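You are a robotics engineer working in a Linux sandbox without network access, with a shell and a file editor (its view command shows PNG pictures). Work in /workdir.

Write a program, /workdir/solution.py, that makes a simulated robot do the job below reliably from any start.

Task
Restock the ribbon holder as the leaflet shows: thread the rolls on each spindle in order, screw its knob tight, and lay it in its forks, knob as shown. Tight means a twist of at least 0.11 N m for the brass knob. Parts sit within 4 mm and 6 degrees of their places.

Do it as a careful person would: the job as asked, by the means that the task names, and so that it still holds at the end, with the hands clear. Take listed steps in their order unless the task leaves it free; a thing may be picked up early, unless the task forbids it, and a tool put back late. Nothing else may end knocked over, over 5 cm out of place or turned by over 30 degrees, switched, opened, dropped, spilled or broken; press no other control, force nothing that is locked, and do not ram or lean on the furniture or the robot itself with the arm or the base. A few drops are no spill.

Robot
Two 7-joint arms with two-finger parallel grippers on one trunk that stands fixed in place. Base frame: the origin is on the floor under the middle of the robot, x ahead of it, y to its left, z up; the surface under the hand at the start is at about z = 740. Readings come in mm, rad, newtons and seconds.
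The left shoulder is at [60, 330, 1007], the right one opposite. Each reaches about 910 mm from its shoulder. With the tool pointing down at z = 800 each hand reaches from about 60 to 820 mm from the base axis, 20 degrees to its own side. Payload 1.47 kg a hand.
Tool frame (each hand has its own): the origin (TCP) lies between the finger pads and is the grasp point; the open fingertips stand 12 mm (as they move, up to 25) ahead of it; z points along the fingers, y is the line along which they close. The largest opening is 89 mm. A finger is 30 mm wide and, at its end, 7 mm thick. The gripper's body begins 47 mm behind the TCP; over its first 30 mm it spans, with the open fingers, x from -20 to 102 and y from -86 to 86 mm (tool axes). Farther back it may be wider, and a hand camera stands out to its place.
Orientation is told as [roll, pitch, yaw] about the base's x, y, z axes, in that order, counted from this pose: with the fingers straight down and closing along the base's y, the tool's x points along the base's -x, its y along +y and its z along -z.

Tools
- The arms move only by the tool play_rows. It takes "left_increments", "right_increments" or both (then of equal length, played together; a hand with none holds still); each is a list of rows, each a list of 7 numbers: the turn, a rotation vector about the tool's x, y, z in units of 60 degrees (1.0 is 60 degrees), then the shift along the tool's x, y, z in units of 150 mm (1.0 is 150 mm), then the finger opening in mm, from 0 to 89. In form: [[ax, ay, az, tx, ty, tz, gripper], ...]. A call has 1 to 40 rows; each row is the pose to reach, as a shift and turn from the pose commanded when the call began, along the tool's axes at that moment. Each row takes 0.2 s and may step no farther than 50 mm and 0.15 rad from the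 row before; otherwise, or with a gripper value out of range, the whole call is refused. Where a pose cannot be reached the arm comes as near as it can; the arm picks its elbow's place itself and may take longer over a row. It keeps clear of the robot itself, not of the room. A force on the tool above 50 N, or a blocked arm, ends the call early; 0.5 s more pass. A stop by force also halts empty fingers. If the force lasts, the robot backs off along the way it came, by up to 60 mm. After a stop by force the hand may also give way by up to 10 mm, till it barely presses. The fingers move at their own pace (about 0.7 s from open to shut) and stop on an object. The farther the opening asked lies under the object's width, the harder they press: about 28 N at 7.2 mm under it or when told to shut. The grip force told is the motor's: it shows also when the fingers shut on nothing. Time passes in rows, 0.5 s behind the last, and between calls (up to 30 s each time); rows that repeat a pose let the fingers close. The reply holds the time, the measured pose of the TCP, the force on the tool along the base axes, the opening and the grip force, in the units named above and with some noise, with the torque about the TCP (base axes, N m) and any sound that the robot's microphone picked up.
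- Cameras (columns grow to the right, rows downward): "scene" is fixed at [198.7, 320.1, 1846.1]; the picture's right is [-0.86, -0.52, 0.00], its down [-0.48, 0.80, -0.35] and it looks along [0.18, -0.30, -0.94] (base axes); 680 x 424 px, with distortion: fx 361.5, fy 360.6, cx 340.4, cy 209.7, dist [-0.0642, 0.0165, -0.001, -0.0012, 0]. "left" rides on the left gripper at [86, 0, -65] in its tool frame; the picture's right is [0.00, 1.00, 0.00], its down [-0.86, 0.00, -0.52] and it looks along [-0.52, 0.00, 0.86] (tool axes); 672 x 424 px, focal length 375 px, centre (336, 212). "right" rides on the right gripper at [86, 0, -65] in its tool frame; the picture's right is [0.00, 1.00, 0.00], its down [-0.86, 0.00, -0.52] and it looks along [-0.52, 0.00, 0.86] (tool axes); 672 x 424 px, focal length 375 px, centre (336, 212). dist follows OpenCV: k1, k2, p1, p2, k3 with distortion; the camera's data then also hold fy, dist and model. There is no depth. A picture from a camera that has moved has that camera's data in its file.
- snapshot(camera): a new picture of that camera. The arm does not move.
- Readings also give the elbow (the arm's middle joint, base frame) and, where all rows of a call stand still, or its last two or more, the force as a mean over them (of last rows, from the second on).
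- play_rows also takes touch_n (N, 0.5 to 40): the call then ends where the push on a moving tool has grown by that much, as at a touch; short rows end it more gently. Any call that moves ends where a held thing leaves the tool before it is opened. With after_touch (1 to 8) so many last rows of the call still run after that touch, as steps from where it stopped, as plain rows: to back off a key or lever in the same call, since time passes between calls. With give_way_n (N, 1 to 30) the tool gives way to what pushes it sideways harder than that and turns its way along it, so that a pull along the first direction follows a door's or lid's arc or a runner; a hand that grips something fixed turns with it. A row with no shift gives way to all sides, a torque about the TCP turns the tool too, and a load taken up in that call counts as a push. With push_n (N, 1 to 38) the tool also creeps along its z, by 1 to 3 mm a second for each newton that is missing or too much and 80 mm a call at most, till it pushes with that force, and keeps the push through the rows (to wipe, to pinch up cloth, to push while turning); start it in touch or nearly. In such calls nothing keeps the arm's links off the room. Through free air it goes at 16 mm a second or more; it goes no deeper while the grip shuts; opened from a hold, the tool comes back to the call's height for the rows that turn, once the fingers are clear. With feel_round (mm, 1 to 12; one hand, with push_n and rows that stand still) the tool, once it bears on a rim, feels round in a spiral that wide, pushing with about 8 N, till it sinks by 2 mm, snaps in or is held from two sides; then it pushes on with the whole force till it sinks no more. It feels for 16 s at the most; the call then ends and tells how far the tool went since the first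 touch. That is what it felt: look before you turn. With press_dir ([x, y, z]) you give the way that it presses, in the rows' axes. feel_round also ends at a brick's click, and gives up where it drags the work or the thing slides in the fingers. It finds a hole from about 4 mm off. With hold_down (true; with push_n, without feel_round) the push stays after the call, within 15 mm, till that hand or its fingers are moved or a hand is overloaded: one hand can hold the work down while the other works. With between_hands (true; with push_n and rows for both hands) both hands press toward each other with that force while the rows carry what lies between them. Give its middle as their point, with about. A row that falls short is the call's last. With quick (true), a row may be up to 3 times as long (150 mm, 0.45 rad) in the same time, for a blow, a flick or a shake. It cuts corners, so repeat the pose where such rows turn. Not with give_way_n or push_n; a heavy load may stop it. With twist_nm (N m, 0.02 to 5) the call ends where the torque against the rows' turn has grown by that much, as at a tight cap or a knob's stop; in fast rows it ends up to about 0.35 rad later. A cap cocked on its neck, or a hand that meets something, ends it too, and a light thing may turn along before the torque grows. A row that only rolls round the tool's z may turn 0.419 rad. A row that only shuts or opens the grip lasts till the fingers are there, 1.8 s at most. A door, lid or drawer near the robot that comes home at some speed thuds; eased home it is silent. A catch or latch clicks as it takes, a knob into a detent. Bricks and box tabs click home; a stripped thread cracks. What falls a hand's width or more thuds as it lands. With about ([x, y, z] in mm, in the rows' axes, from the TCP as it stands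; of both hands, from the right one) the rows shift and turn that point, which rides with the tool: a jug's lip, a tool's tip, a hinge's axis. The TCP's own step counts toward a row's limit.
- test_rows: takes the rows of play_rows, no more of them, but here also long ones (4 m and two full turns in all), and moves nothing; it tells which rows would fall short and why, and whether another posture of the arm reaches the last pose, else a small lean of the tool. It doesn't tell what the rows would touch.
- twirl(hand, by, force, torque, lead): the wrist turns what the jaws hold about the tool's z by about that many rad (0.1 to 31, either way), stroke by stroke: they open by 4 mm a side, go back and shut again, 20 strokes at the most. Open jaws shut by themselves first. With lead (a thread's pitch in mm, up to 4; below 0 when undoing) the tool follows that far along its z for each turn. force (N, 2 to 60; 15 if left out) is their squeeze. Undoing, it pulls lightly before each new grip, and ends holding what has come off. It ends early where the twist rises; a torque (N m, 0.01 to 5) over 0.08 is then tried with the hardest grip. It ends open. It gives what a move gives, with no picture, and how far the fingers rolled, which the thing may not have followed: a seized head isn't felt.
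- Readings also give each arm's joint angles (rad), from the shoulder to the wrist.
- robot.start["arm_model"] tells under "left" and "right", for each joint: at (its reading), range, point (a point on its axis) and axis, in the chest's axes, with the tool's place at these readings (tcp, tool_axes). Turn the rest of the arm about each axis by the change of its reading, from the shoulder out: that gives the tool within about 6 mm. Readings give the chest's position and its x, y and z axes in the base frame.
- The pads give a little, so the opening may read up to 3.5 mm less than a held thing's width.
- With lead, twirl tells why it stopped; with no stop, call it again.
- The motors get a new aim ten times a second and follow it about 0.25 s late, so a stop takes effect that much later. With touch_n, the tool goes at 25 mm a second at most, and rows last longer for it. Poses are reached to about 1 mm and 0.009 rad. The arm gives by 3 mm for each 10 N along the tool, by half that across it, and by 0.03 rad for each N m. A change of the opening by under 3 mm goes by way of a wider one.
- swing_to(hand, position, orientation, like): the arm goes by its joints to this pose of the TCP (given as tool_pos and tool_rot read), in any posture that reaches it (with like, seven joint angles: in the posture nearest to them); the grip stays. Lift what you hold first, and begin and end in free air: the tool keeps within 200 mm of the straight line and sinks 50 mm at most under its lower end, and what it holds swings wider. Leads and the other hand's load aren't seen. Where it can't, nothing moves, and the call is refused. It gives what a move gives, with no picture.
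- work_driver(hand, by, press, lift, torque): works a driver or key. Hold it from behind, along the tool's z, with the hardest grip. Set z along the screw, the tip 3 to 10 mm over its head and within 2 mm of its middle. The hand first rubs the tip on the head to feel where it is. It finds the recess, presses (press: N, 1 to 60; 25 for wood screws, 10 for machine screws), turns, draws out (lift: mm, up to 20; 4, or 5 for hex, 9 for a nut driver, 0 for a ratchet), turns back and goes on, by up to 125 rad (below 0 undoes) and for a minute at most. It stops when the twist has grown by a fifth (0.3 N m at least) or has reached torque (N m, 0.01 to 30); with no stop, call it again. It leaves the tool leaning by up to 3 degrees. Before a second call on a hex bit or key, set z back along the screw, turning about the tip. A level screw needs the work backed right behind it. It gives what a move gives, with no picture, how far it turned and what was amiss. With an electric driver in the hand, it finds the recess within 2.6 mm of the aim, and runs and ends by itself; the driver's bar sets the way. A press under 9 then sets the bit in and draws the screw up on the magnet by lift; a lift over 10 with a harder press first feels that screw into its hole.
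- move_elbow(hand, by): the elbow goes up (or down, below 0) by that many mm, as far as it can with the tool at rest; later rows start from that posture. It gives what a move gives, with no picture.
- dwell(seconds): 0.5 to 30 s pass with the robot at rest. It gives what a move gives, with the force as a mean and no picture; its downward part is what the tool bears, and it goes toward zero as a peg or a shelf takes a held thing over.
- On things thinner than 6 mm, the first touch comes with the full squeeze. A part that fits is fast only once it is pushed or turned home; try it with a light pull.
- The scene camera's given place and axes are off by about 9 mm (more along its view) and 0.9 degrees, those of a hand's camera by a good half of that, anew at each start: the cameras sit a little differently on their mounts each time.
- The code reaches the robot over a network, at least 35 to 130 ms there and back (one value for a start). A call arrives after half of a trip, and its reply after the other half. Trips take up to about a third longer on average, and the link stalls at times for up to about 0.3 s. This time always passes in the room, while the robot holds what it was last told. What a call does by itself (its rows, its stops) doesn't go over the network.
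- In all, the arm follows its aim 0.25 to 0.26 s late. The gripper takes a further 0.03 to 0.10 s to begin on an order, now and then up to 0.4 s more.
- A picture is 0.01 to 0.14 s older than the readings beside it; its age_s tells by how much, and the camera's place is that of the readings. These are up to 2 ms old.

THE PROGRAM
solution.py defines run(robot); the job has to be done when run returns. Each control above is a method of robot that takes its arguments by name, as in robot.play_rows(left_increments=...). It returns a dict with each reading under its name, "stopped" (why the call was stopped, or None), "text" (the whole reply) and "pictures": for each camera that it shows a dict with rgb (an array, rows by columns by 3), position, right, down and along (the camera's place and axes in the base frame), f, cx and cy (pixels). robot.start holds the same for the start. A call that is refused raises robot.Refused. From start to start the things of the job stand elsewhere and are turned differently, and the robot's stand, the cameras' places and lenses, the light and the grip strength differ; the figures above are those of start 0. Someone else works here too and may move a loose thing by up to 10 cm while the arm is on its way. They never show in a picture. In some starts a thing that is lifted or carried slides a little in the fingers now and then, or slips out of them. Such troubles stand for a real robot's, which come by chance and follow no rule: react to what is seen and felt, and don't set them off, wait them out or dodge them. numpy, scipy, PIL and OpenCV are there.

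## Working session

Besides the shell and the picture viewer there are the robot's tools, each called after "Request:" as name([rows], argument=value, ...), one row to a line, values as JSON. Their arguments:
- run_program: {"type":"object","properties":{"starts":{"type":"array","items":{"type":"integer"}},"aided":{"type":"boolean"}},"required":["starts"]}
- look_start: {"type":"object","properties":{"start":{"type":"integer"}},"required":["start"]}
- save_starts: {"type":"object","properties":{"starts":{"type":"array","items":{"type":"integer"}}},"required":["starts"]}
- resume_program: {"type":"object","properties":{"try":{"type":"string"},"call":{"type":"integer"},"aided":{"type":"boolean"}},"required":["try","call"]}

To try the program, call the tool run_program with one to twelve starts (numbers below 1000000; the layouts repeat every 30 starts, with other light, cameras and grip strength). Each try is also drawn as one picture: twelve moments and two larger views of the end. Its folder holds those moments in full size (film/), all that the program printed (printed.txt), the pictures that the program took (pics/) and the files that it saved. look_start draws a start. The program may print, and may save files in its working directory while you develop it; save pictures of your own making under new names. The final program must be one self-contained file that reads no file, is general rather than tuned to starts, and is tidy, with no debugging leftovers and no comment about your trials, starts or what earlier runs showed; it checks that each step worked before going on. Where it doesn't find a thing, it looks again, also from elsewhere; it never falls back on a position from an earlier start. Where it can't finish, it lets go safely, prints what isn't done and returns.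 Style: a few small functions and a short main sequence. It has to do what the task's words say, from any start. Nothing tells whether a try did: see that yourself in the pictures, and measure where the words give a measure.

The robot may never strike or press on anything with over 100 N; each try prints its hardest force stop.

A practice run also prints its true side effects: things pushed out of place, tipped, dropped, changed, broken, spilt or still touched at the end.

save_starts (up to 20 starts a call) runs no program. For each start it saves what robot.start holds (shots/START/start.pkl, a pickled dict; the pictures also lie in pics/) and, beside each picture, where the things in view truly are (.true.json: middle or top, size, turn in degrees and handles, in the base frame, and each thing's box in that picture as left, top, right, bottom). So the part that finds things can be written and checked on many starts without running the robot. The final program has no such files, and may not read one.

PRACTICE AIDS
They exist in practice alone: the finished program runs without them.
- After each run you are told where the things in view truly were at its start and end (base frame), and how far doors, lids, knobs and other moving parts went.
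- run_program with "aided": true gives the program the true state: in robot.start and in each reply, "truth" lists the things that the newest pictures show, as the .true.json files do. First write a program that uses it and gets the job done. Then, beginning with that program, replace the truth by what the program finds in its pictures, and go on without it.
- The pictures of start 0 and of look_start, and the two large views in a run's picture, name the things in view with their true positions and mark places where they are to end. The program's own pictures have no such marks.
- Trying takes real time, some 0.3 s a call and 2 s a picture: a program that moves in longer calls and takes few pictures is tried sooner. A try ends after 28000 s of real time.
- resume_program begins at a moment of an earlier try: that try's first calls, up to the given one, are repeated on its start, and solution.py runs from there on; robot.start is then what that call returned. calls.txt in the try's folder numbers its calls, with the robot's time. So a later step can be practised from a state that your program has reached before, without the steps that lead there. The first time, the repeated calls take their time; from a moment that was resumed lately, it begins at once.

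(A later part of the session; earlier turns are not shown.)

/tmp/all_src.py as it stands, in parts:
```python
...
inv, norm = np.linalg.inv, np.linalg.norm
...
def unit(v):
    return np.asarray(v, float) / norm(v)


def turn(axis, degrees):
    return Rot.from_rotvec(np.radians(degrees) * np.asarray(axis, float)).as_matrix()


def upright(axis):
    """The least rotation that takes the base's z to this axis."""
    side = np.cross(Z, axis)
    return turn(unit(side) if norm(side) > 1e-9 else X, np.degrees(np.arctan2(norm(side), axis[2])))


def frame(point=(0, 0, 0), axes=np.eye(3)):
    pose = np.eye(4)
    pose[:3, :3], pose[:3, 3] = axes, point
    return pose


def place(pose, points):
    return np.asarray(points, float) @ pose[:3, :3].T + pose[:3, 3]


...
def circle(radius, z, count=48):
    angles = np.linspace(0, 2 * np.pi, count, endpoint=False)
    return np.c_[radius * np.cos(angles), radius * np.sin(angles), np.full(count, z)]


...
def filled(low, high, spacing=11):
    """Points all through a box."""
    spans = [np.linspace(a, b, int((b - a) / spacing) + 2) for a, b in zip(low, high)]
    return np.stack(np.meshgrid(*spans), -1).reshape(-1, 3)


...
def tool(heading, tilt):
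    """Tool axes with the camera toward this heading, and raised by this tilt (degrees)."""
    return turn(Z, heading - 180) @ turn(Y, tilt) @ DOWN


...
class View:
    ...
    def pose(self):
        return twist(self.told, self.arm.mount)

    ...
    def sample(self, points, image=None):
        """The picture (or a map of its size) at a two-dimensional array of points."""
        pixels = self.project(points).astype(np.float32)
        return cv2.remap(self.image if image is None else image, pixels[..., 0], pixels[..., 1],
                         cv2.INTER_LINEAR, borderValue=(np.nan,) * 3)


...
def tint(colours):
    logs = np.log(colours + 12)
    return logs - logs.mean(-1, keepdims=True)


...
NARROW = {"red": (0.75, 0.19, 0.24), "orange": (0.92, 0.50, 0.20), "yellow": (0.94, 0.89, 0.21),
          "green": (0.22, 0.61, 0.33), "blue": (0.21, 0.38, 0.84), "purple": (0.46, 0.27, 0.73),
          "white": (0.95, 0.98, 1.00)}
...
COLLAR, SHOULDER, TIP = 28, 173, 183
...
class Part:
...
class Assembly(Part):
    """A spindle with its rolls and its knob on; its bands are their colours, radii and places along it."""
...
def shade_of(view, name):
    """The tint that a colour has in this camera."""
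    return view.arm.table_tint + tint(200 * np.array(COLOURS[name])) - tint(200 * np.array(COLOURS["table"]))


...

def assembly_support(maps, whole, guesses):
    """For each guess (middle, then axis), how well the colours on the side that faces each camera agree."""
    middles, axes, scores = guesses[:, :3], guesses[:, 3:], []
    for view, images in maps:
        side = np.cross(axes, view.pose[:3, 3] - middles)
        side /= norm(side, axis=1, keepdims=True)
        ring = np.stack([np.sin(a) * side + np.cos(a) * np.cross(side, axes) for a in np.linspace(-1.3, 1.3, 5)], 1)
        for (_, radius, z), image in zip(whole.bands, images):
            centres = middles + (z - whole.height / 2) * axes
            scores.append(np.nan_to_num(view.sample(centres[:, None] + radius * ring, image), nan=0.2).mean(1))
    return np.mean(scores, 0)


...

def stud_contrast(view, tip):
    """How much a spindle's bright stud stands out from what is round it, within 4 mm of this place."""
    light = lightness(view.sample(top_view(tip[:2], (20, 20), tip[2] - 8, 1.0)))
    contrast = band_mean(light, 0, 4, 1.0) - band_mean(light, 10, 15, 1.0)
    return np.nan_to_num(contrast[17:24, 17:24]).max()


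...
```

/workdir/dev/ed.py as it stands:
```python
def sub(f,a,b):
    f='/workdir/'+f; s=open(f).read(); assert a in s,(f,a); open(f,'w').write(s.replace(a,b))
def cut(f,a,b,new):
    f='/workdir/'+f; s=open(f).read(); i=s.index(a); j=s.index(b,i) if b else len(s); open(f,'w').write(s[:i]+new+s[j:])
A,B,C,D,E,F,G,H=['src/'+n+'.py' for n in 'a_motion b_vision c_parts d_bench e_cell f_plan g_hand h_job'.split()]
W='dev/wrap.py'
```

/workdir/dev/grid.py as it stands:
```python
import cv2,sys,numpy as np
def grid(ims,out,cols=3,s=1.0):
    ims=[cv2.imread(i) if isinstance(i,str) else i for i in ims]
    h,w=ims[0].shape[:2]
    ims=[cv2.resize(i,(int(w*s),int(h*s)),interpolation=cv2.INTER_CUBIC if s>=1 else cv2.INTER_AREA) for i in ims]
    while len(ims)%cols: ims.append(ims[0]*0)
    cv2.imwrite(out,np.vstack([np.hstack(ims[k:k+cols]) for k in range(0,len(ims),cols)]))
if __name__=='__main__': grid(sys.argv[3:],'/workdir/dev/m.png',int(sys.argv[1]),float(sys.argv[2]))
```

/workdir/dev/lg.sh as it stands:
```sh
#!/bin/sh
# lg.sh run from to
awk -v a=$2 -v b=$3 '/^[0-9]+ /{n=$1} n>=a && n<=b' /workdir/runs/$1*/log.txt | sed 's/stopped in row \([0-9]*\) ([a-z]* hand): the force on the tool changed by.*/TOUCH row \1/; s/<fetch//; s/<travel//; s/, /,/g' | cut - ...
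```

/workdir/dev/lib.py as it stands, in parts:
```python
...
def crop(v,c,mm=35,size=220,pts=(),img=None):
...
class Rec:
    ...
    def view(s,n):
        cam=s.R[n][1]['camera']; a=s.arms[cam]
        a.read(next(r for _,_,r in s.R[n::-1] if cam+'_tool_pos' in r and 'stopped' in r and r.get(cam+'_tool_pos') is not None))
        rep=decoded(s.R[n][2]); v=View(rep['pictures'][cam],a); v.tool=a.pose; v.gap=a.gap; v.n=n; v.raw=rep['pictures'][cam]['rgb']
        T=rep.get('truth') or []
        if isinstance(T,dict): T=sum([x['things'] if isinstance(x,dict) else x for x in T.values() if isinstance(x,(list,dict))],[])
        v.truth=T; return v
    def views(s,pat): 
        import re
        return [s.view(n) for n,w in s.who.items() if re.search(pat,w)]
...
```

View /workdir/dev/m.png

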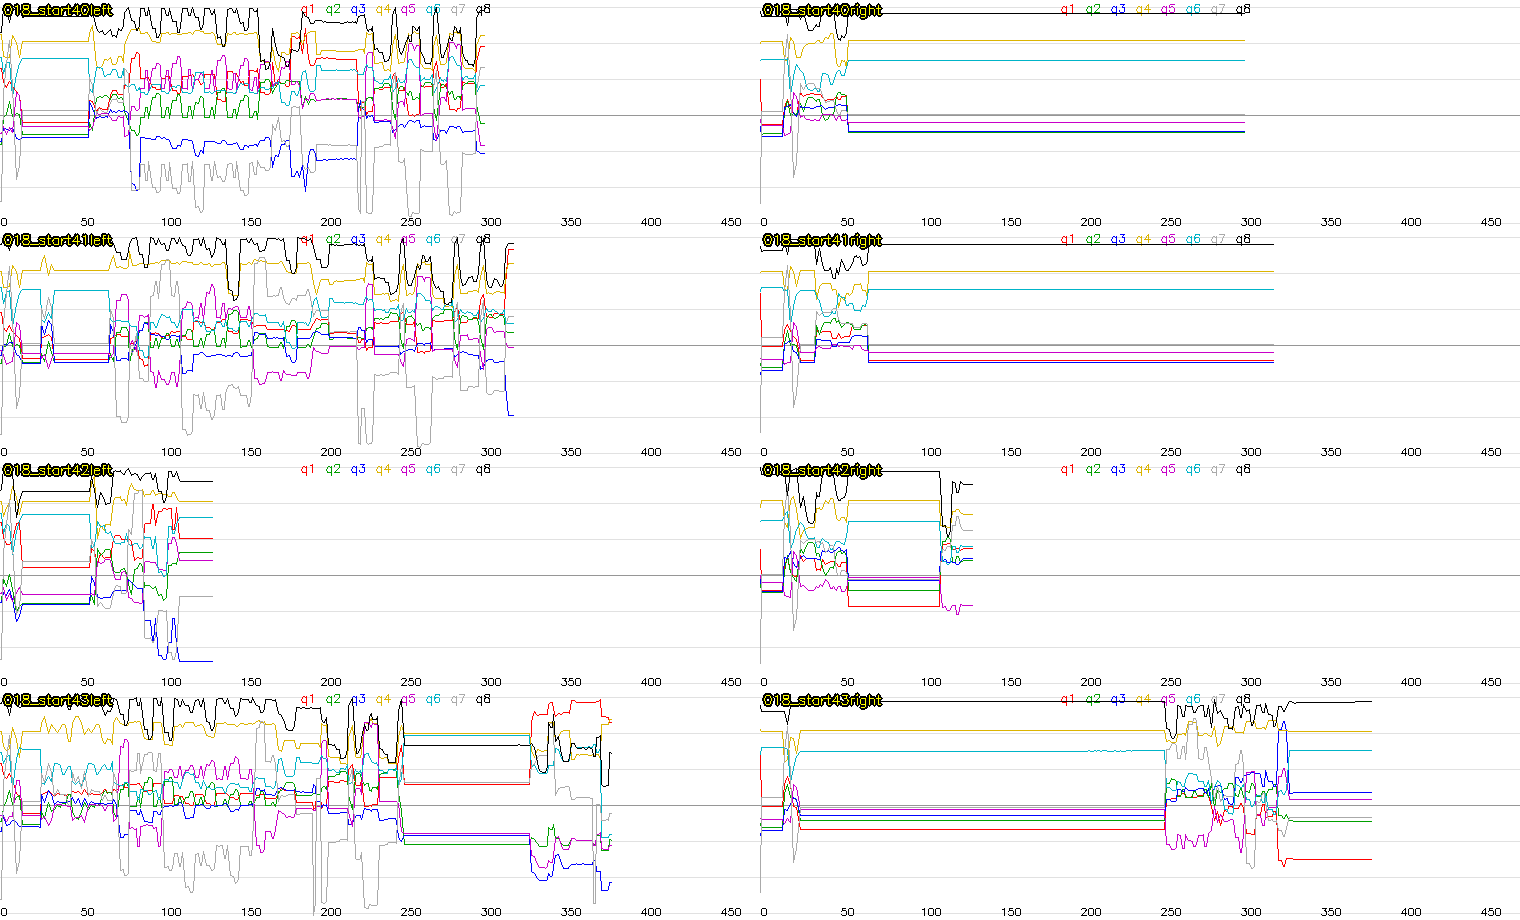

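```bash
cd /workdir && dev/lg.sh 018_start43 34 56 190; echo; dev/lg.sh 018_start40 162 182 170; cd dev; cat > x7.py <<'E'
from lib import *
r=Rec('018_start40'); ims=[]
W=Assembly([Part(n) for n in NARROW],frame())
for n in (246,248):
    v=r.view(n); P=v.arm.bench@frame([110,99.25,56.5],turn(X,90))
    ims.append(crop(v,place(P,100*Z),130,640,[(place(P,circle(r_,z)),(0,255,0)) for _,r_,z in W.bands],img=v.raw[:,:,::-1])[140:500])
    m=sum(np.clip(1.5 - norm(tint(v.image) - shade_of(v, name), axis=-1) / 0.25, 0, 1)*(1 if k%2 else .6) for k,(name,_,_) in enumerate(W.bands) if name!='white')
    ims.append(crop(v,place(P,100*Z),130,640,img=m*255)[140:500])
montage(ims,'m.png',2)
E
python3 x7.py
```

```text
34 t97 l fly<confirm<seat_spindle 12 [484.3,224.4,985.7] F [1.1,-0.2,0.1] gap 56.0 q [0.2,-0.1,0.0,2.1,-0.0,1.1,0.2] 
35 snapshot look<confirm<seat_spindle
36 t99 l fly<confirm<seat_spindle 6 [483.1,133.3,985.0] F [0.3,-0.4,-0.1] gap 56.0 q [0.3,-0.0,0.1,2.0,0.0,1.2,0.4] 
37 snapshot look<confirm<seat_spindle
    locate spindle True (array([482.9,177.5,831.5]),array([0.,0.,1.]))
    best_trace spindle [ 0.1  1.3  0.   0.   0.  17.7] 0.70 at [483.  178.8 740. ]
38 t101 l fly<take<seat_spindle 5 [482.5,179.5,969.3] F [0.3,0.0,-0.4] gap 56.0 q [0.3,-0.1,0.1,2.1,0.0,1.1,0.3] 
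39 t106 l move<take<seat_spindle 10 [483.3,179.7,885.1] F [-0.4,0.3,0.2] gap 56.0 q [0.3,0.0,0.1,2.2,-0.0,0.9,0.3] 
40 t107 l grip<take<seat_spindle 2 [483.3,179.6,885.2] F [0.0,-0.4,-0.7] gap 12.9 q [0.3,0.0,0.1,2.2,-0.0,0.9,0.3] 
41 t108 l move<take<seat_spindle 5 [484.0,179.4,909.7] F [1.2,-0.2,-2.0] gap 12.9 q [0.3,0.0,0.1,2.2,-0.0,0.9,0.3] 
42 snapshot look<take<seat_spindle
    best_trace spindle [-0.3  1.   0.   0.   0.   2.9] 0.71 at [482.6 179.8 764.5]
43 t111 l fly<seat_spindle 6 [570.6,125.3,927.8] F [1.1,0.0,-0.1] gap 0.0 q [0.3,0.3,0.1,1.8,-0.0,1.1,0.0] stopped in row 6 (left hand): the held thing left the tool; the commanded pose is n
!!! seat_spindle: the spindle slipped out of the fingers
44 t112 l grip<free_hands 2 [570.6,125.5,927.6] F [0.5,0.6,-0.8] gap 44.1 q [0.3,0.3,0.1,1.8,-0.0,1.1,0.0] 
45 t116 l fly<look_at<look_round<stands_in<seat_spindle 14 [498.7,77.2,1016.5] F [0.5,0.3,-0.1] gap 44.1 q [0.4,-0.2,0.2,2.3,-0.4,0.6,0.9] 
46 snapshot look<look_at<look_round<stands_in<seat_spindle
47 t118 l fly<look_at<look_round<stands_in<seat_spindle 7 [500.6,177.1,1016.7] F [-0.7,-0.3,0.4] gap 44.1 q [0.3,-0.4,0.0,2.5,-0.3,0.6,0.6] 
48 snapshot look<look_at<look_round<stands_in<seat_spindle
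    stud_contrast 0.09
49 t120 l fly<look_at<seek<seat_spindle 6 [458.4,123.2,1019.6] F [0.2,0.9,0.2] gap 44.1 q [0.4,-0.4,0.2,2.5,-0.3,0.6,0.8] 
50 snapshot look<look_at<seek<seat_spindle
51 t122 l fly<look_at<seek<seat_spindle 8 [568.3,213.6,1021.4] F [0.5,1.1,-0.2] gap 44.1 q [0.3,-0.2,-0.0,2.3,-0.3,0.5,0.5] 
52 snapshot look<look_at<seek<seat_spindle
53 t125 l fly<look_at<seek<seat_spindle 9 [568.8,34.3,1020.0] F [0.6,0.5,-0.1] gap 44.1 q [0.4,0.1,0.2,2.0,-0.5,0.7,0.9] 
54 snapshot look<look_at<seek<seat_spindle
    locate spindle True (array([483.9,181.6,831.5]),array([0.,0.,1.]))
    plan_fetch spindle left tilt 0 polar [ 449.4  -19.3 -122.     0.     0.    19.3] stretch 394 stopover None
55 t129 l fly<confirm<seat_spindle 11 [483.4,226.6,984.6] F [-0.8,-0.7,0.7] gap 55.9 q [0.3,-0.1,-0.0,2.1,0.0,1.1,0.2] 
56 snapshot look<confirm<seat_spindle

162 snapshot look<thread_roll
    shows purple blue True
    plan_fetch white left tilt 35 polar [ 720.1   -9.7 -237.    -0.3   -0.5  -30.3] stretch 539 stopover None
163 t349 l fly<confirm<thread_roll 16 [769.0,208.6,826.0] F [0.7,0.4,0.8] gap 67.6 q [0.6,0.9,-0.7,1.5,1.4,0.8,-1.5] 
164 snapshot look<confirm<thread_roll
    locate white True (array([774.7,204.7,749.8]),array([0.,0.,1.]))
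165 t350 l fly<take<thread_roll 4 [770.9,207.8,825.2] F [0.1,-1.5,0.8] gap 67.6 q [0.6,0.9,-0.7,1.5,1.4,0.8,-1.4] 
166 t353 l move<take<thread_roll 7 [770.4,209.0,768.9] F [-0.1,-0.6,-0.8] gap 67.6 q [0.6,1.0,-0.6,1.5,1.5,0.7,-1.5] 
167 t355 l grip<take<thread_roll 2 [770.6,209.0,769.1] F [0.7,-0.5,-0.4] gap 0.0 q [0.6,1.0,-0.6,1.5,1.5,0.7,-1.5] 
168 t356 l grip<take<thread_roll 2 [770.6,208.9,769.2] F [0.0,0.0,-0.5] gap 68.0 q [0.6,1.0,-0.6,1.5,1.5,0.7,-1.5] 
169 t358 l move<take<thread_roll 5 [771.1,209.1,825.8] F [0.2,-0.6,0.2] gap 68.0 q [0.6,0.9,-0.7,1.5,1.4,0.8,-1.5] 
!!! thread_roll: the fingers did not close on the white
170 t362 l fly<look_at<seek<thread_roll 16 [666.7,207.0,1020.7] F [-0.7,0.4,0.7] gap 68.0 q [1.5,0.6,-1.4,1.9,0.8,0.7,-0.3] 
171 snapshot look<look_at<seek<thread_roll
172 t364 l fly<look_at<seek<thread_roll 8 [778.0,297.1,1019.2] F [0.1,-0.1,0.5] gap 68.0 q [0.8,0.8,-1.1,1.4,0.9,0.9,-0.4] 
173 snapshot look<look_at<seek<thread_roll
174 t366 l fly<look_at<seek<thread_roll 9 [777.4,116.1,1020.0] F [-0.4,-0.2,-1.0] gap 68.0 q [1.0,0.9,-1.1,1.2,0.8,0.9,-0.1] 
175 snapshot look<look_at<seek<thread_roll
    locate white True (array([748. ,250.6,749.8]),array([0.,0.,1.]))
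    plan_fetch white left tilt 35 polar [ 686.7   -6.6 -237.     0.1   -0.6    6.6] stretch 490 stopover None
176 t370 l fly<confirm<thread_roll 12 [742.0,252.1,824.2] F [0.0,-0.4,-0.4] gap 68.0 q [0.9,0.9,-0.8,1.7,1.3,0.4,-0.7] 
177 snapshot look<confirm<thread_roll
    locate white True (array([747.9,250.1,749.8]),array([0.,0.,1.]))
178 t372 l fly<take<thread_roll 4 [742.5,249.7,826.1] F [-0.5,-0.4,-0.2] gap 68.0 q [0.9,0.9,-0.8,1.7,1.3,0.4,-0.7] 
179 t375 l move<take<thread_roll 7 [741.9,249.3,768.4] F [-1.5,0.4,-0.8] gap 68.0 q [0.8,1.0,-0.7,1.7,1.5,0.3,-0.9] 
180 t377 l grip<take<thread_roll 2 [742.0,249.6,769.3] F [-0.1,-0.4,-0.1] gap 51.3 q [0.8,1.0,-0.7,1.7,1.5,0.3,-0.9] 
181 t378 l move<take<thread_roll 5 [741.2,250.1,794.1] F [0.2,-0.3,-0.4] gap 51.3 q [0.8,0.9,-0.7,1.7,1.4,0.3,-0.8] 
182 t383 l fly<thread_roll 19 [515.2,73.5,965.6] F [-0.3,-0.7,0.0] gap 51.3 q [2.2,0.9,-1.7,2.3,0.8,0.7,0.2] 
```

View /workdir/dev/m.png

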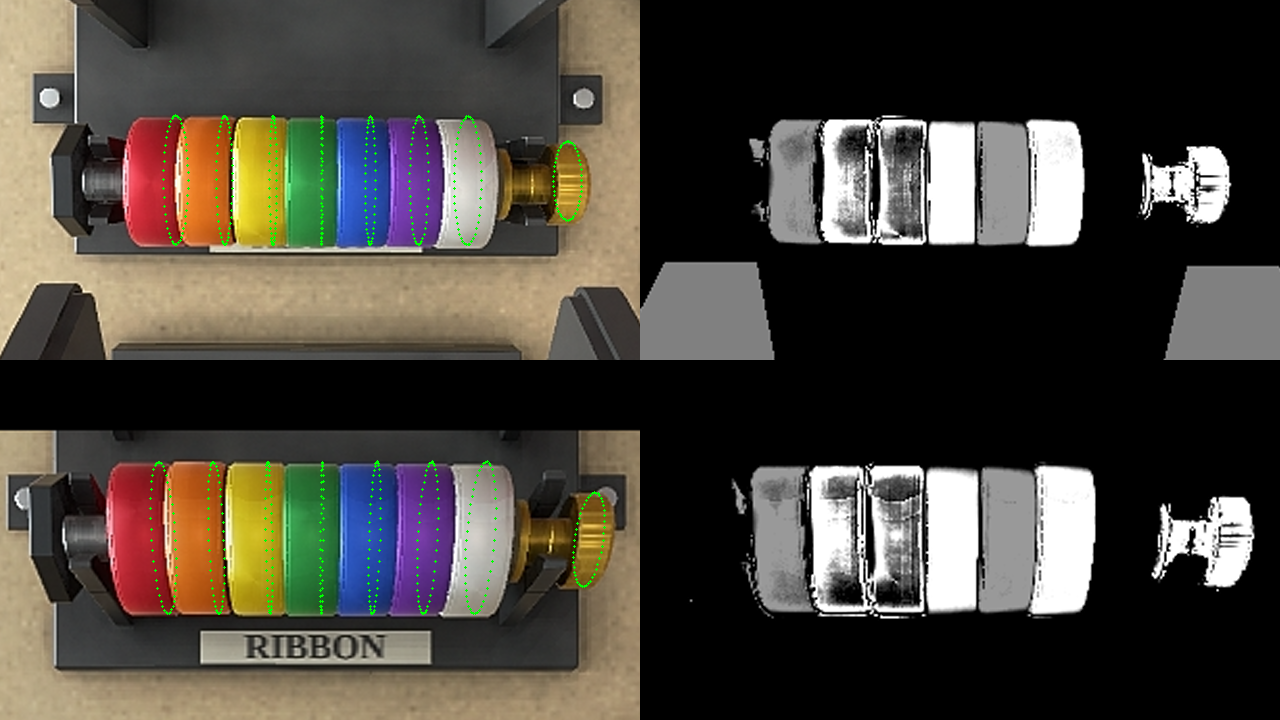

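```bash
cd /workdir/dev && python3 - <<'X'
from ed import *
cut(C,'def assembly_support(','def stud_contrast(','''def hue_map(view, name):
    """How much each pixel has this colour's hue, whatever its depth of colour."""
    grey = shade_of(view, "spindle")
    tints, wanted = tint(view.image) - grey, shade_of(view, name) - grey
    along = tints @ unit(wanted)
    across = norm(tints - along[..., None] * unit(wanted), axis=-1)
    return np.clip(np.minimum(4 * along / norm(wanted) - 1.6, 2 - 6 * across / (abs(along) + 0.1)), 0, 1)


def assembly_support(maps, bands, guesses):
    """For each guess (middle, then axis), how well each band's colour fills its outline and ends there."""
    middles, axes, scores = guesses[:, :3], guesses[:, 3:], []
    for view, images in maps:
        side = np.cross(axes, view.pose[:3, 3] - middles)
        side /= norm(side, axis=1, keepdims=True)
        front = np.cross(side, axes)
        ring = np.stack([a * side + np.sqrt(max(1 - a * a, 0)) * front for a in (-1.15, 1.15, -0.9, 0.9, -0.4, 0.4)], 1)
        for (_, radius, z), image in zip(bands, images):
            samples = view.sample((middles + z * axes)[:, None] + radius * ring, image)
            scores.append(np.nan_to_num(samples, nan=0.3) @ [-0.2, -0.2, 0.25, 0.25, 0.25, 0.25])
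    return np.mean(scores, 0)


def find_assembly(views, whole, spots):
    """Where a full spindle lies or leans near these spots, by its sequence of colours; None if nowhere."""
    bands = [(name, radius, z - whole.height / 2) for name, radius, z in whole.bands if name not in ("white", "black")]
    maps = [(view, [hue_map(view, name).astype(np.float32) for name, _, _ in bands]) for view in views]
    random = np.random.default_rng(0)
    guesses = np.c_[random.choice(spots, 30000) + random.uniform(25, 100, (30000, 1)) * Z,
                    random.normal(size=(30000, 3)) * [1, 1, 0.15]]
    for spread in np.geomspace(14, 0.5, 20):
        guesses[:, 3:] /= norm(guesses[:, 3:], axis=1, keepdims=True)
        scores = assembly_support(maps, bands, guesses)
        best = guesses[np.argsort(-scores)[:60]]
        guesses = np.repeat(best, 40, 0) + spread * random.normal(size=(2400, 6)) * np.repeat([1, 0.015], 3)
    middle, axis = np.split(best.mean(0), 2)
    return frame(middle - whole.height / 2 * axis, upright(unit(axis))) if scores.max() > 0.45 else None


''')
X
cat > x7.py <<'E'
from lib import *
import lib
W=Assembly([Part(n) for n in NARROW],frame())
o=lib.assembly_support
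def sp(*a):
    global last; s=o(*a); last=s.max(); return s
lib.assembly_support=sp
for run in ('018_start40','018_start41','018_start43'):
    r=Rec(run); V=r.views('lies_in_forks')
    for a,b in zip(V[::2],V[1::2]):
        P=find_assembly([a,b],W,place(a.arm.bench,filled((0,-120,0),(230,120,0),5)))
        ends=np.outer([COLLAR, SHOULDER], Z)
        print(run,a.n,None if P is None else (place(P,ends)-place(a.arm.bench@frame([110,99.25,56.5],turn(X,90)),ends)).ravel(),round(last,2))
E
python3 x7.py; cd ..; for s in 40 41 42 43; do echo == $s; grep -A2 "snapshot look<check_hold\|snapshot look<take" runs/018_start$s/log.txt | grep "trace" | awk '{$1=$1};1' | sed 's/best_trace //; s/ at .*//; s/ -\?0\. -\?0\. -\?0\. \?\]/]/' | tr '\n' ';'; echo; grep "set_on_stud" runs/018_start$s/log.txt | grep "stopped in" | awk '{print $1,$6,$7,$8}' | tr '\n' ';'; echo; done
```

```text
018_start40 246 [-0.1  7.3 -1.3 -1.3  7.3  1.4] 0.97
018_start40 272 [ 1.   4.  -2.2  0.6  4.   1. ] 0.98
018_start40 299 [ 0.3  1.3 -2.6  0.4  1.3 -0.1] 0.98
018_start41 251 [-0.1  4.2 -1.4 -0.1  4.2  0.6] 0.98
018_start41 285 [ 1.4  3.2 -0.9  1.2  3.2  1.4] 0.98
018_start41 301 [ 0.8  3.5 -1.  -0.2  3.5  0.9] 0.98
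018_start41 317 [-0.4  2.3 -2.1  0.4  2.3 -0.1] 0.97
018_start43 219 [ 0.8  4.2 -2.6  1.5  4.2 -1.5] 0.99
018_start43 250 [ 0.2  4.4 -4.  -0.1  4.4 -1.1] 0.99
== 40
trace [-0.5 -0.1 0.] 0.52;spindle [-1. 0.2 0. 0. 0. 0.7] 0.79;spindle [-0.3 0.5 0. 0. 0. 0.5] 0.79;red [-0.2 0.6 -1.3] 0.98;orange [-0. 0.4 -0.7] 0.99;yellow [-0.3 1. -0.8] 0.97;green [ 0.7 0.4 -1.3] 0.98;blue [-0.5 0.2 -1.1] 1.00;purple [-0.4 0.4 -1.2] 0.98;white [ 0. -0.1 0.3] 0.72;trace [ 0. -0.7 0.] 0.50;knob [ 0.1 0.8 0.] 0.62;trace [ 0.8 -1.9 0.] 0.70;assembly [-0.9 -0.8 0.6] 0.79;assembly [ 0. 0.1 0.3] 0.08;assembly [-18.8 -0.3 0.7] 0.85;assembly [-0. -0. -0.] 0.00;assembly [-19.5 -0.2 0.4] 0.80;
205 [515.0, 68.9, 968.9];208 [520.5, 72.4, 968.8];215 [522.4, 72.7, 968.7];223 [521.0, 74.5, 965.4];
== 41
trace [-0.2 0.5 0.] 0.47;spindle [ 0.1 -0.8 0. -0. -0. -1.1] 0.77;red [-0.3 0.3 -1.3] 0.97;orange [-0.5 0.7 -1.2] 0.93;yellow [-0.3 -0.9 -0.5] 1.00;green [ 0. -1.6 -1.3] 0.99;blue [ 0.1 -0.8 -1.1] 0.93;purple [-0.1 -0.4 -1.7] 0.93;white [-0.2 0.4 -0.1] 0.69;trace [-0.2 0.1 0.] 0.78;knob [ 0.1 -0. 0.] 0.79;trace [1.2 0.2 0.] 0.68;assembly [ 3.8 -1.9 1.5] 0.77;assembly [ 9.1 1.8 -1.] 0.29;assembly [-19.5 -1.4 0.5] 0.78;assembly [-3.6 -0. 0.4] 0.56;assembly [-9.6 -0.6 2.3] 0.54;
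215 [518.5, 67.1, 969.5];223 [520.0, 75.2, 966.4];
== 42
trace [ 0.3 -1.1 0.] 0.48;spindle [-0.5 -0.5 0. -0. -0. 1. ] 0.83;spindle [-0.1 -0.1 0. -0. 0. -0.1] 0.73;red [-1.5 0.4 -1.3] 0.98;orange [-2.5 -0.6 -1.9] 0.95;yellow [-0. 0.1 0.7] 0.83;

== 43
spindle [-0.3 1. 0. 0. 0. 2.9] 0.71;spindle [-0.6 0.3 0. 0. 0. 4.1] 0.58;red [ 0.2 0.9 -1.5] 0.90;orange [-1.3 0.3 -5.3] 0.83;yellow [-0.1 -0.4 -2.6] 0.88;green [ 0.2 -1.3 -1.8] 0.93;blue [ 0.8 -0.4 -1.9] 0.90;purple [ 0.7 -1.2 -1.7] 0.88;white [-0.4 1.5 -1.1] 0.64;trace [ 1.2 -1. 0.] 0.49;knob [-0.1 0.2 -0.] 0.48;trace [ 0.2 -0.1 0.] 0.67;assembly [ 4.2 -2. -1.2] 0.88;assembly [-1.8 -1.9 4.9] 0.23;assembly [-11.4 1.2 -1.8] 0.58;pink [-1.1 0.2 -2.3] 0.92;teal [ 0.1 -0.1 -1.] 0.91;black [-0.2 -0.5 -1.2] 0.97;gold [-0.2 -0.3 -1.3] 0.96;brown [-0.7 -0.5 -0.9] 0.94;trace [ 0.8 -1.2 0.] 0.76;trace [ 0.6 -0.9 0.] 0.52;knob [ 0.1 0.1 0.] 0.58;trace [ 0.4 0.1 0.] 0.56;
192 [564.9, 120.3, 969.1];195 [570.2, 125.8, 965.7];366 [564.0, 12.6, 969.5];370 [569.4, 16.9, 966.3];
```

```bash
cd /workdir/dev && cat > x8.py <<'E'
from lib import *
for run in sys.argv[1:]:
    r=Rec(run); by=round((r.arms['left'].bench[1,3]-20)/50)*50+20
    for v in r.views('check_hold<lay|lies_in_forks'):
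        T=[t for t in v.truth if 790<t['centre'][2]<880 and t['centre'][0]>r.arms['left'].bench[0,3]+60 and abs(t['centre'][1]-by)<120]
        print(run,v.n,r.who[v.n][5:15],round(v.tool[1,3]-by,1),[(t['name'][:2],t['centre'][1]-by,t['centre'][2]) if 'roll' not in t['name'] else t['centre'][1]-by for t in T])
E
python3 x8.py 018_start40 018_start41 018_start43 | cut -c1-200; ./lg.sh 018_start41 238 250 130;  ./lg.sh 018_start43 206 218 130
```

```text
018_start40 235 check_hold -11.3 [58.0, 39.0, 13.0, -7.0, -27.0, -46.0, -66.0, ('si', 5.0, 825.0), ('br', -93.0, 828.0)]
018_start40 246 look_at<lo -0.9 [62.0, 43.0, 22.0, 2.0, -18.0, -37.0, -57.0, ('si', 9.0, 798.0), ('br', -89.0, 798.0)]
018_start40 248 look_at<lo 1.2 [62.0, 43.0, 22.0, 2.0, -18.0, -37.0, -57.0, ('si', 9.0, 798.0), ('br', -89.0, 798.0)]
018_start40 254 check_hold 1.8 [57.0, 38.0, 17.0, -3.0, -22.0, -42.0, -61.0, ('si', 4.0, 842.0), ('br', -93.0, 833.0)]
018_start40 264 check_hold -11.4 [59.0, 40.0, 20.0, -6.0, -26.0, -45.0, -65.0, ('si', 5.0, 846.0), ('br', -92.0, 844.0)]
018_start40 272 look_at<lo 0.2 [59.0, 39.0, 20.0, -5.0, -24.0, -44.0, -66.0, ('si', 5.0, 798.0), ('br', -92.0, 798.0)]
018_start40 274 look_at<lo 0.2 [59.0, 39.0, 20.0, -5.0, -24.0, -44.0, -66.0, ('si', 5.0, 798.0), ('br', -92.0, 798.0)]
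018_start40 280 check_hold 0.6 [59.0, 39.0, 19.0, -5.0, -25.0, -44.0, -65.0, ('si', 5.0, 844.0), ('br', -92.0, 836.0)]
018_start40 290 check_hold -11.4 [59.0, 40.0, 20.0, -6.0, -26.0, -46.0, -65.0, ('si', 6.0, 848.0), ('br', -92.0, 846.0)]
018_start40 299 look_at<lo -0.1 [58.0, 38.0, 19.0, -7.0, -27.0, -46.0, -67.0, ('si', 4.0, 798.0), ('br', -93.0, 798.0)]
018_start40 301 look_at<lo -1.3 [58.0, 38.0, 19.0, -7.0, -27.0, -46.0, -67.0, ('si', 4.0, 798.0), ('br', -93.0, 798.0)]
018_start41 235 check_hold -15.7 [('si', 1.0, 826.0), 54.0, 34.0, 10.0, -10.0, -30.0, -50.0, -70.0, ('br', -96.0, 822.0)]
018_start41 251 look_at<lo -1.2 [('si', 5.0, 798.0), 59.0, 39.0, 19.0, 0.0, -20.0, -40.0, -60.0, ('br', -92.0, 798.0)]
018_start41 253 look_at<lo -2.1 [('si', 5.0, 798.0), 59.0, 39.0, 19.0, 0.0, -20.0, -40.0, -60.0, ('br', -92.0, 798.0)]
018_start41 260 check_hold -1.3 [('si', 2.0, 842.0), 56.0, 36.0, 16.0, -4.0, -23.0, -43.0, -63.0, ('br', -95.0, 838.0)]
018_start41 271 check_hold -13.2 [('si', 4.0, 842.0), 58.0, 38.0, 19.0, -8.0, -27.0, -47.0, -67.0, ('br', -93.0, 843.0)]
018_start41 285 look_at<lo -0.2 [('si', 5.0, 798.0), 59.0, 39.0, 20.0, -1.0, -21.0, -41.0, -60.0, ('br', -92.0, 798.0)]
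018_start41 287 look_at<lo -0.8 [('si', 5.0, 798.0), 59.0, 39.0, 20.0, -1.0, -21.0, -41.0, -60.0, ('br', -92.0, 798.0)]
018_start41 294 check_hold 0.4 [('si', 6.0, 846.0), 59.0, 40.0, 20.0, -1.0, -20.0, -40.0, -60.0, ('br', -91.0, 839.0)]
018_start41 301 look_at<lo -1.7 [('si', 5.0, 798.0), 59.0, 39.0, 19.0, -1.0, -21.0, -41.0, -61.0, ('br', -92.0, 798.0)]
018_start41 303 look_at<lo -1.9 [('si', 5.0, 798.0), 59.0, 39.0, 19.0, -1.0, -21.0, -41.0, -61.0, ('br', -92.0, 798.0)]
018_start41 310 check_hold 3.0 [('si', 7.0, 847.0), 60.0, 40.0, 20.0, 0.0, -20.0, -39.0, -59.0, ('br', -90.0, 838.0)]
018_start41 317 look_at<lo 2.0 [('si', 5.0, 798.0), 58.0, 38.0, 18.0, -3.0, -23.0, -43.0, -63.0, ('br', -92.0, 798.0)]
018_start41 319 look_at<lo -1.6 [('si', 5.0, 798.0), 58.0, 38.0, 18.0, -3.0, -23.0, -43.0, -63.0, ('br', -92.0, 798.0)]
018_start43 206 check_hold -11.9 [('si', 6.0, 822.0), 40.0, 13.0, -6.0, -26.0, -45.0, -65.0, ('br', -91.0, 823.0), ('le', 24.0, 873.0)]
018_start43 219 look_at<lo 1.2 [('si', 6.0, 798.0), 60.0, 40.0, 19.0, -1.0, -20.0, -40.0, -60.0, ('br', -91.0, 798.0)]
018_start43 221 look_at<lo 1.6 [('si', 6.0, 798.0), 60.0, 40.0, 19.0, -1.0, -20.0, -40.0, -60.0, ('br', -91.0, 798.0)]
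018_start43 227 check_hold 1.9 [('si', 0.0, 847.0), 33.0, 12.0, -8.0, -28.0, -47.0, -67.0, ('br', -96.0, 829.0), ('le', 24.0, 873.0)]
018_start43 238 check_hold -10.2 [('si', 5.0, 852.0), 39.0, 20.0, -7.0, -26.0, -45.0, -65.0, ('br', -91.0, 839.0), ('le', 24.0, 873.0)]
018_start43 250 look_at<lo 1.5 [('si', 6.0, 798.0), 59.0, 40.0, 20.0, -1.0, -21.0, -41.0, -60.0, ('br', -91.0, 798.0)]
018_start43 252 look_at<lo 0.6 [('si', 6.0, 798.0), 59.0, 40.0, 20.0, -1.0, -21.0, -41.0, -60.0, ('br', -91.0, 798.0)]
238 t627 l move<settle<lay_spindle 2 [630.0,8.8,837.3] F [0.3,0.0,-3.9] gap 51.8 q [0.6,0.7,-0.0,1.4,-0.3,1.0,-0.8] 
239 t628 l move<settle<lay_spindle 2 [628.7,9.7,836.7] F [0.5,-0.1,-2.9] gap 51.8 q [0.6,0.7,-0.0,1.4,-0.3,1.0,-0.8] 
240 t629 l move<settle<lay_spindle 2 [630.3,9.9,836.8] F [0.3,0.1,-3.4] gap 51.8 q [0.6,0.7,-0.0,1.4,-0.3,1.0,-0.8] 
241 t634 l move<lay_spindle 20 [630.4,9.5,803.0] F [-0.1,1.5,1.4] gap 51.8 q [0.6,0.8,-0.0,1.4,-0.3,0.9,-0.8] 
242 t636 l grip<release<lay_spindle 2 [629.7,9.6,802.9] F [-0.4,-0.4,-0.1] gap 65.6 q [0.6,0.8,-0.0,1.4,-0.3,0.9,-0.8] 
243 t637 l move<release<lay_spindle 2 [629.8,9.6,803.0] F [1.0,0.6,-0.2] gap 65.6 q [0.6,0.8,-0.0,1.4,-0.3,0.9,-0.8] 
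244 t639 l move<close_gap<lay_spindle 6 [630.0,-40.2,800.9] F [-1.1,-0.1,0.4] gap 65.6 q [0.7,0.9,-0.0,1.2,-0.3,1.0,-0.8] 
245 t640 l move<settle<close_gap<lay_spindle 2 [629.9,-40.0,802.4] F [-0.4,0.1,0.5] gap 65.6 q [0.7,0.9,-0.0,1.2,-0.3,1.0,-0.8] 
246 t642 l grip<close_gap<lay_spindle 2 [629.9,-40.0,802.4] F [-0.6,-0.4,0.0] gap 51.8 q [0.7,0.9,-0.0,1.2,-0.3,1.0,-0.8] 
247 t643 l move<close_gap<lay_spindle 5 [629.4,-34.2,802.2] F [0.2,-0.5,0.0] gap 51.8 q [0.7,0.9,-0.0,1.3,-0.3,1.0,-0.8] 
248 t644 l grip<close_gap<lay_spindle 2 [629.4,-34.3,802.2] F [0.2,0.0,0.5] gap 65.9 q [0.7,0.9,-0.0,1.3,-0.3,1.0,-0.8] 
249 t646 l move<lay_spindle 4 [629.1,-32.9,872.2] F [-0.3,0.1,0.0] gap 65.9 q [0.7,0.8,-0.0,1.2,-0.3,1.1,-0.8] 
250 t651 l fly<look_at<look_round<lies_in_forks<lay_spindle 21 [590.2,18.8,997.1] F [-0.3,-0.7,-0.5] gap 65.9 q [0.8,0.2,-0.3,1.9,
206 snapshot look<check_hold<lay_spindle
    best_trace assembly [ 4.2 -2.  -1.2  0.  -0.   0. ] 0.88 at [678.7 169.7 819.9]
207 t568 l move<settle<lay_spindle 2 [677.4,58.4,839.7] F [0.3,-0.8,-3.5] gap 52.0 q [0.6,0.8,-0.2,1.3,-0.1,1.0,-1.0] 
208 t569 l move<settle<lay_spindle 2 [678.9,58.0,838.5] F [0.9,0.7,-4.2] gap 52.0 q [0.6,0.8,-0.2,1.3,-0.1,1.0,-1.0] 
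209 t570 l move<settle<lay_spindle 2 [677.5,58.2,838.1] F [0.5,-0.4,-3.3] gap 52.0 q [0.6,0.8,-0.2,1.3,-0.1,1.0,-1.0] 
210 t575 l move<lay_spindle 20 [678.3,58.6,805.2] F [0.4,0.3,-0.8] gap 52.0 q [0.6,0.8,-0.2,1.3,-0.1,0.9,-1.0] TOUCH row 20
211 t576 l grip<release<lay_spindle 2 [678.4,58.6,805.2] F [-0.6,-0.4,0.0] gap 66.0 q [0.6,0.8,-0.2,1.3,-0.1,0.9,-1.0] 
212 t577 l move<release<lay_spindle 2 [678.4,58.6,805.2] F [-0.8,1.0,0.1] gap 66.0 q [0.6,0.8,-0.2,1.3,-0.1,0.9,-1.0] 
213 t580 l move<close_gap<lay_spindle 6 [677.8,12.2,804.7] F [-0.9,0.4,-0.3] gap 66.0 q [0.7,0.9,-0.2,1.2,-0.1,1.0,-1.0] 
214 t582 l grip<close_gap<lay_spindle 2 [678.0,12.4,804.7] F [-0.2,0.6,-0.5] gap 51.6 q [0.7,0.9,-0.2,1.2,-0.1,1.0,-1.0] 
215 t583 l move<close_gap<lay_spindle 5 [679.2,17.1,804.6] F [0.3,-0.2,0.0] gap 51.6 q [0.7,0.9,-0.2,1.2,-0.1,1.0,-1.0] 
216 t584 l grip<close_gap<lay_spindle 2 [679.1,16.9,805.5] F [-0.2,-0.9,-0.1] gap 66.1 q [0.7,0.9,-0.2,1.2,-0.1,1.0,-1.0] 
217 t586 l move<lay_spindle 4 [678.4,17.3,874.3] F [-0.1,0.0,0.0] gap 66.1 q [0.7,0.9,-0.2,1.1,-0.1,1.1,-1.0] 
218 t591 l fly<look_at<look_round<lies_in_forks<lay_spindle 21 [638.9,71.2,996.1] F [0.5,-0.9,-0.4] gap 66.1 q [1.0,0.3,-0.6,1.9,-
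```

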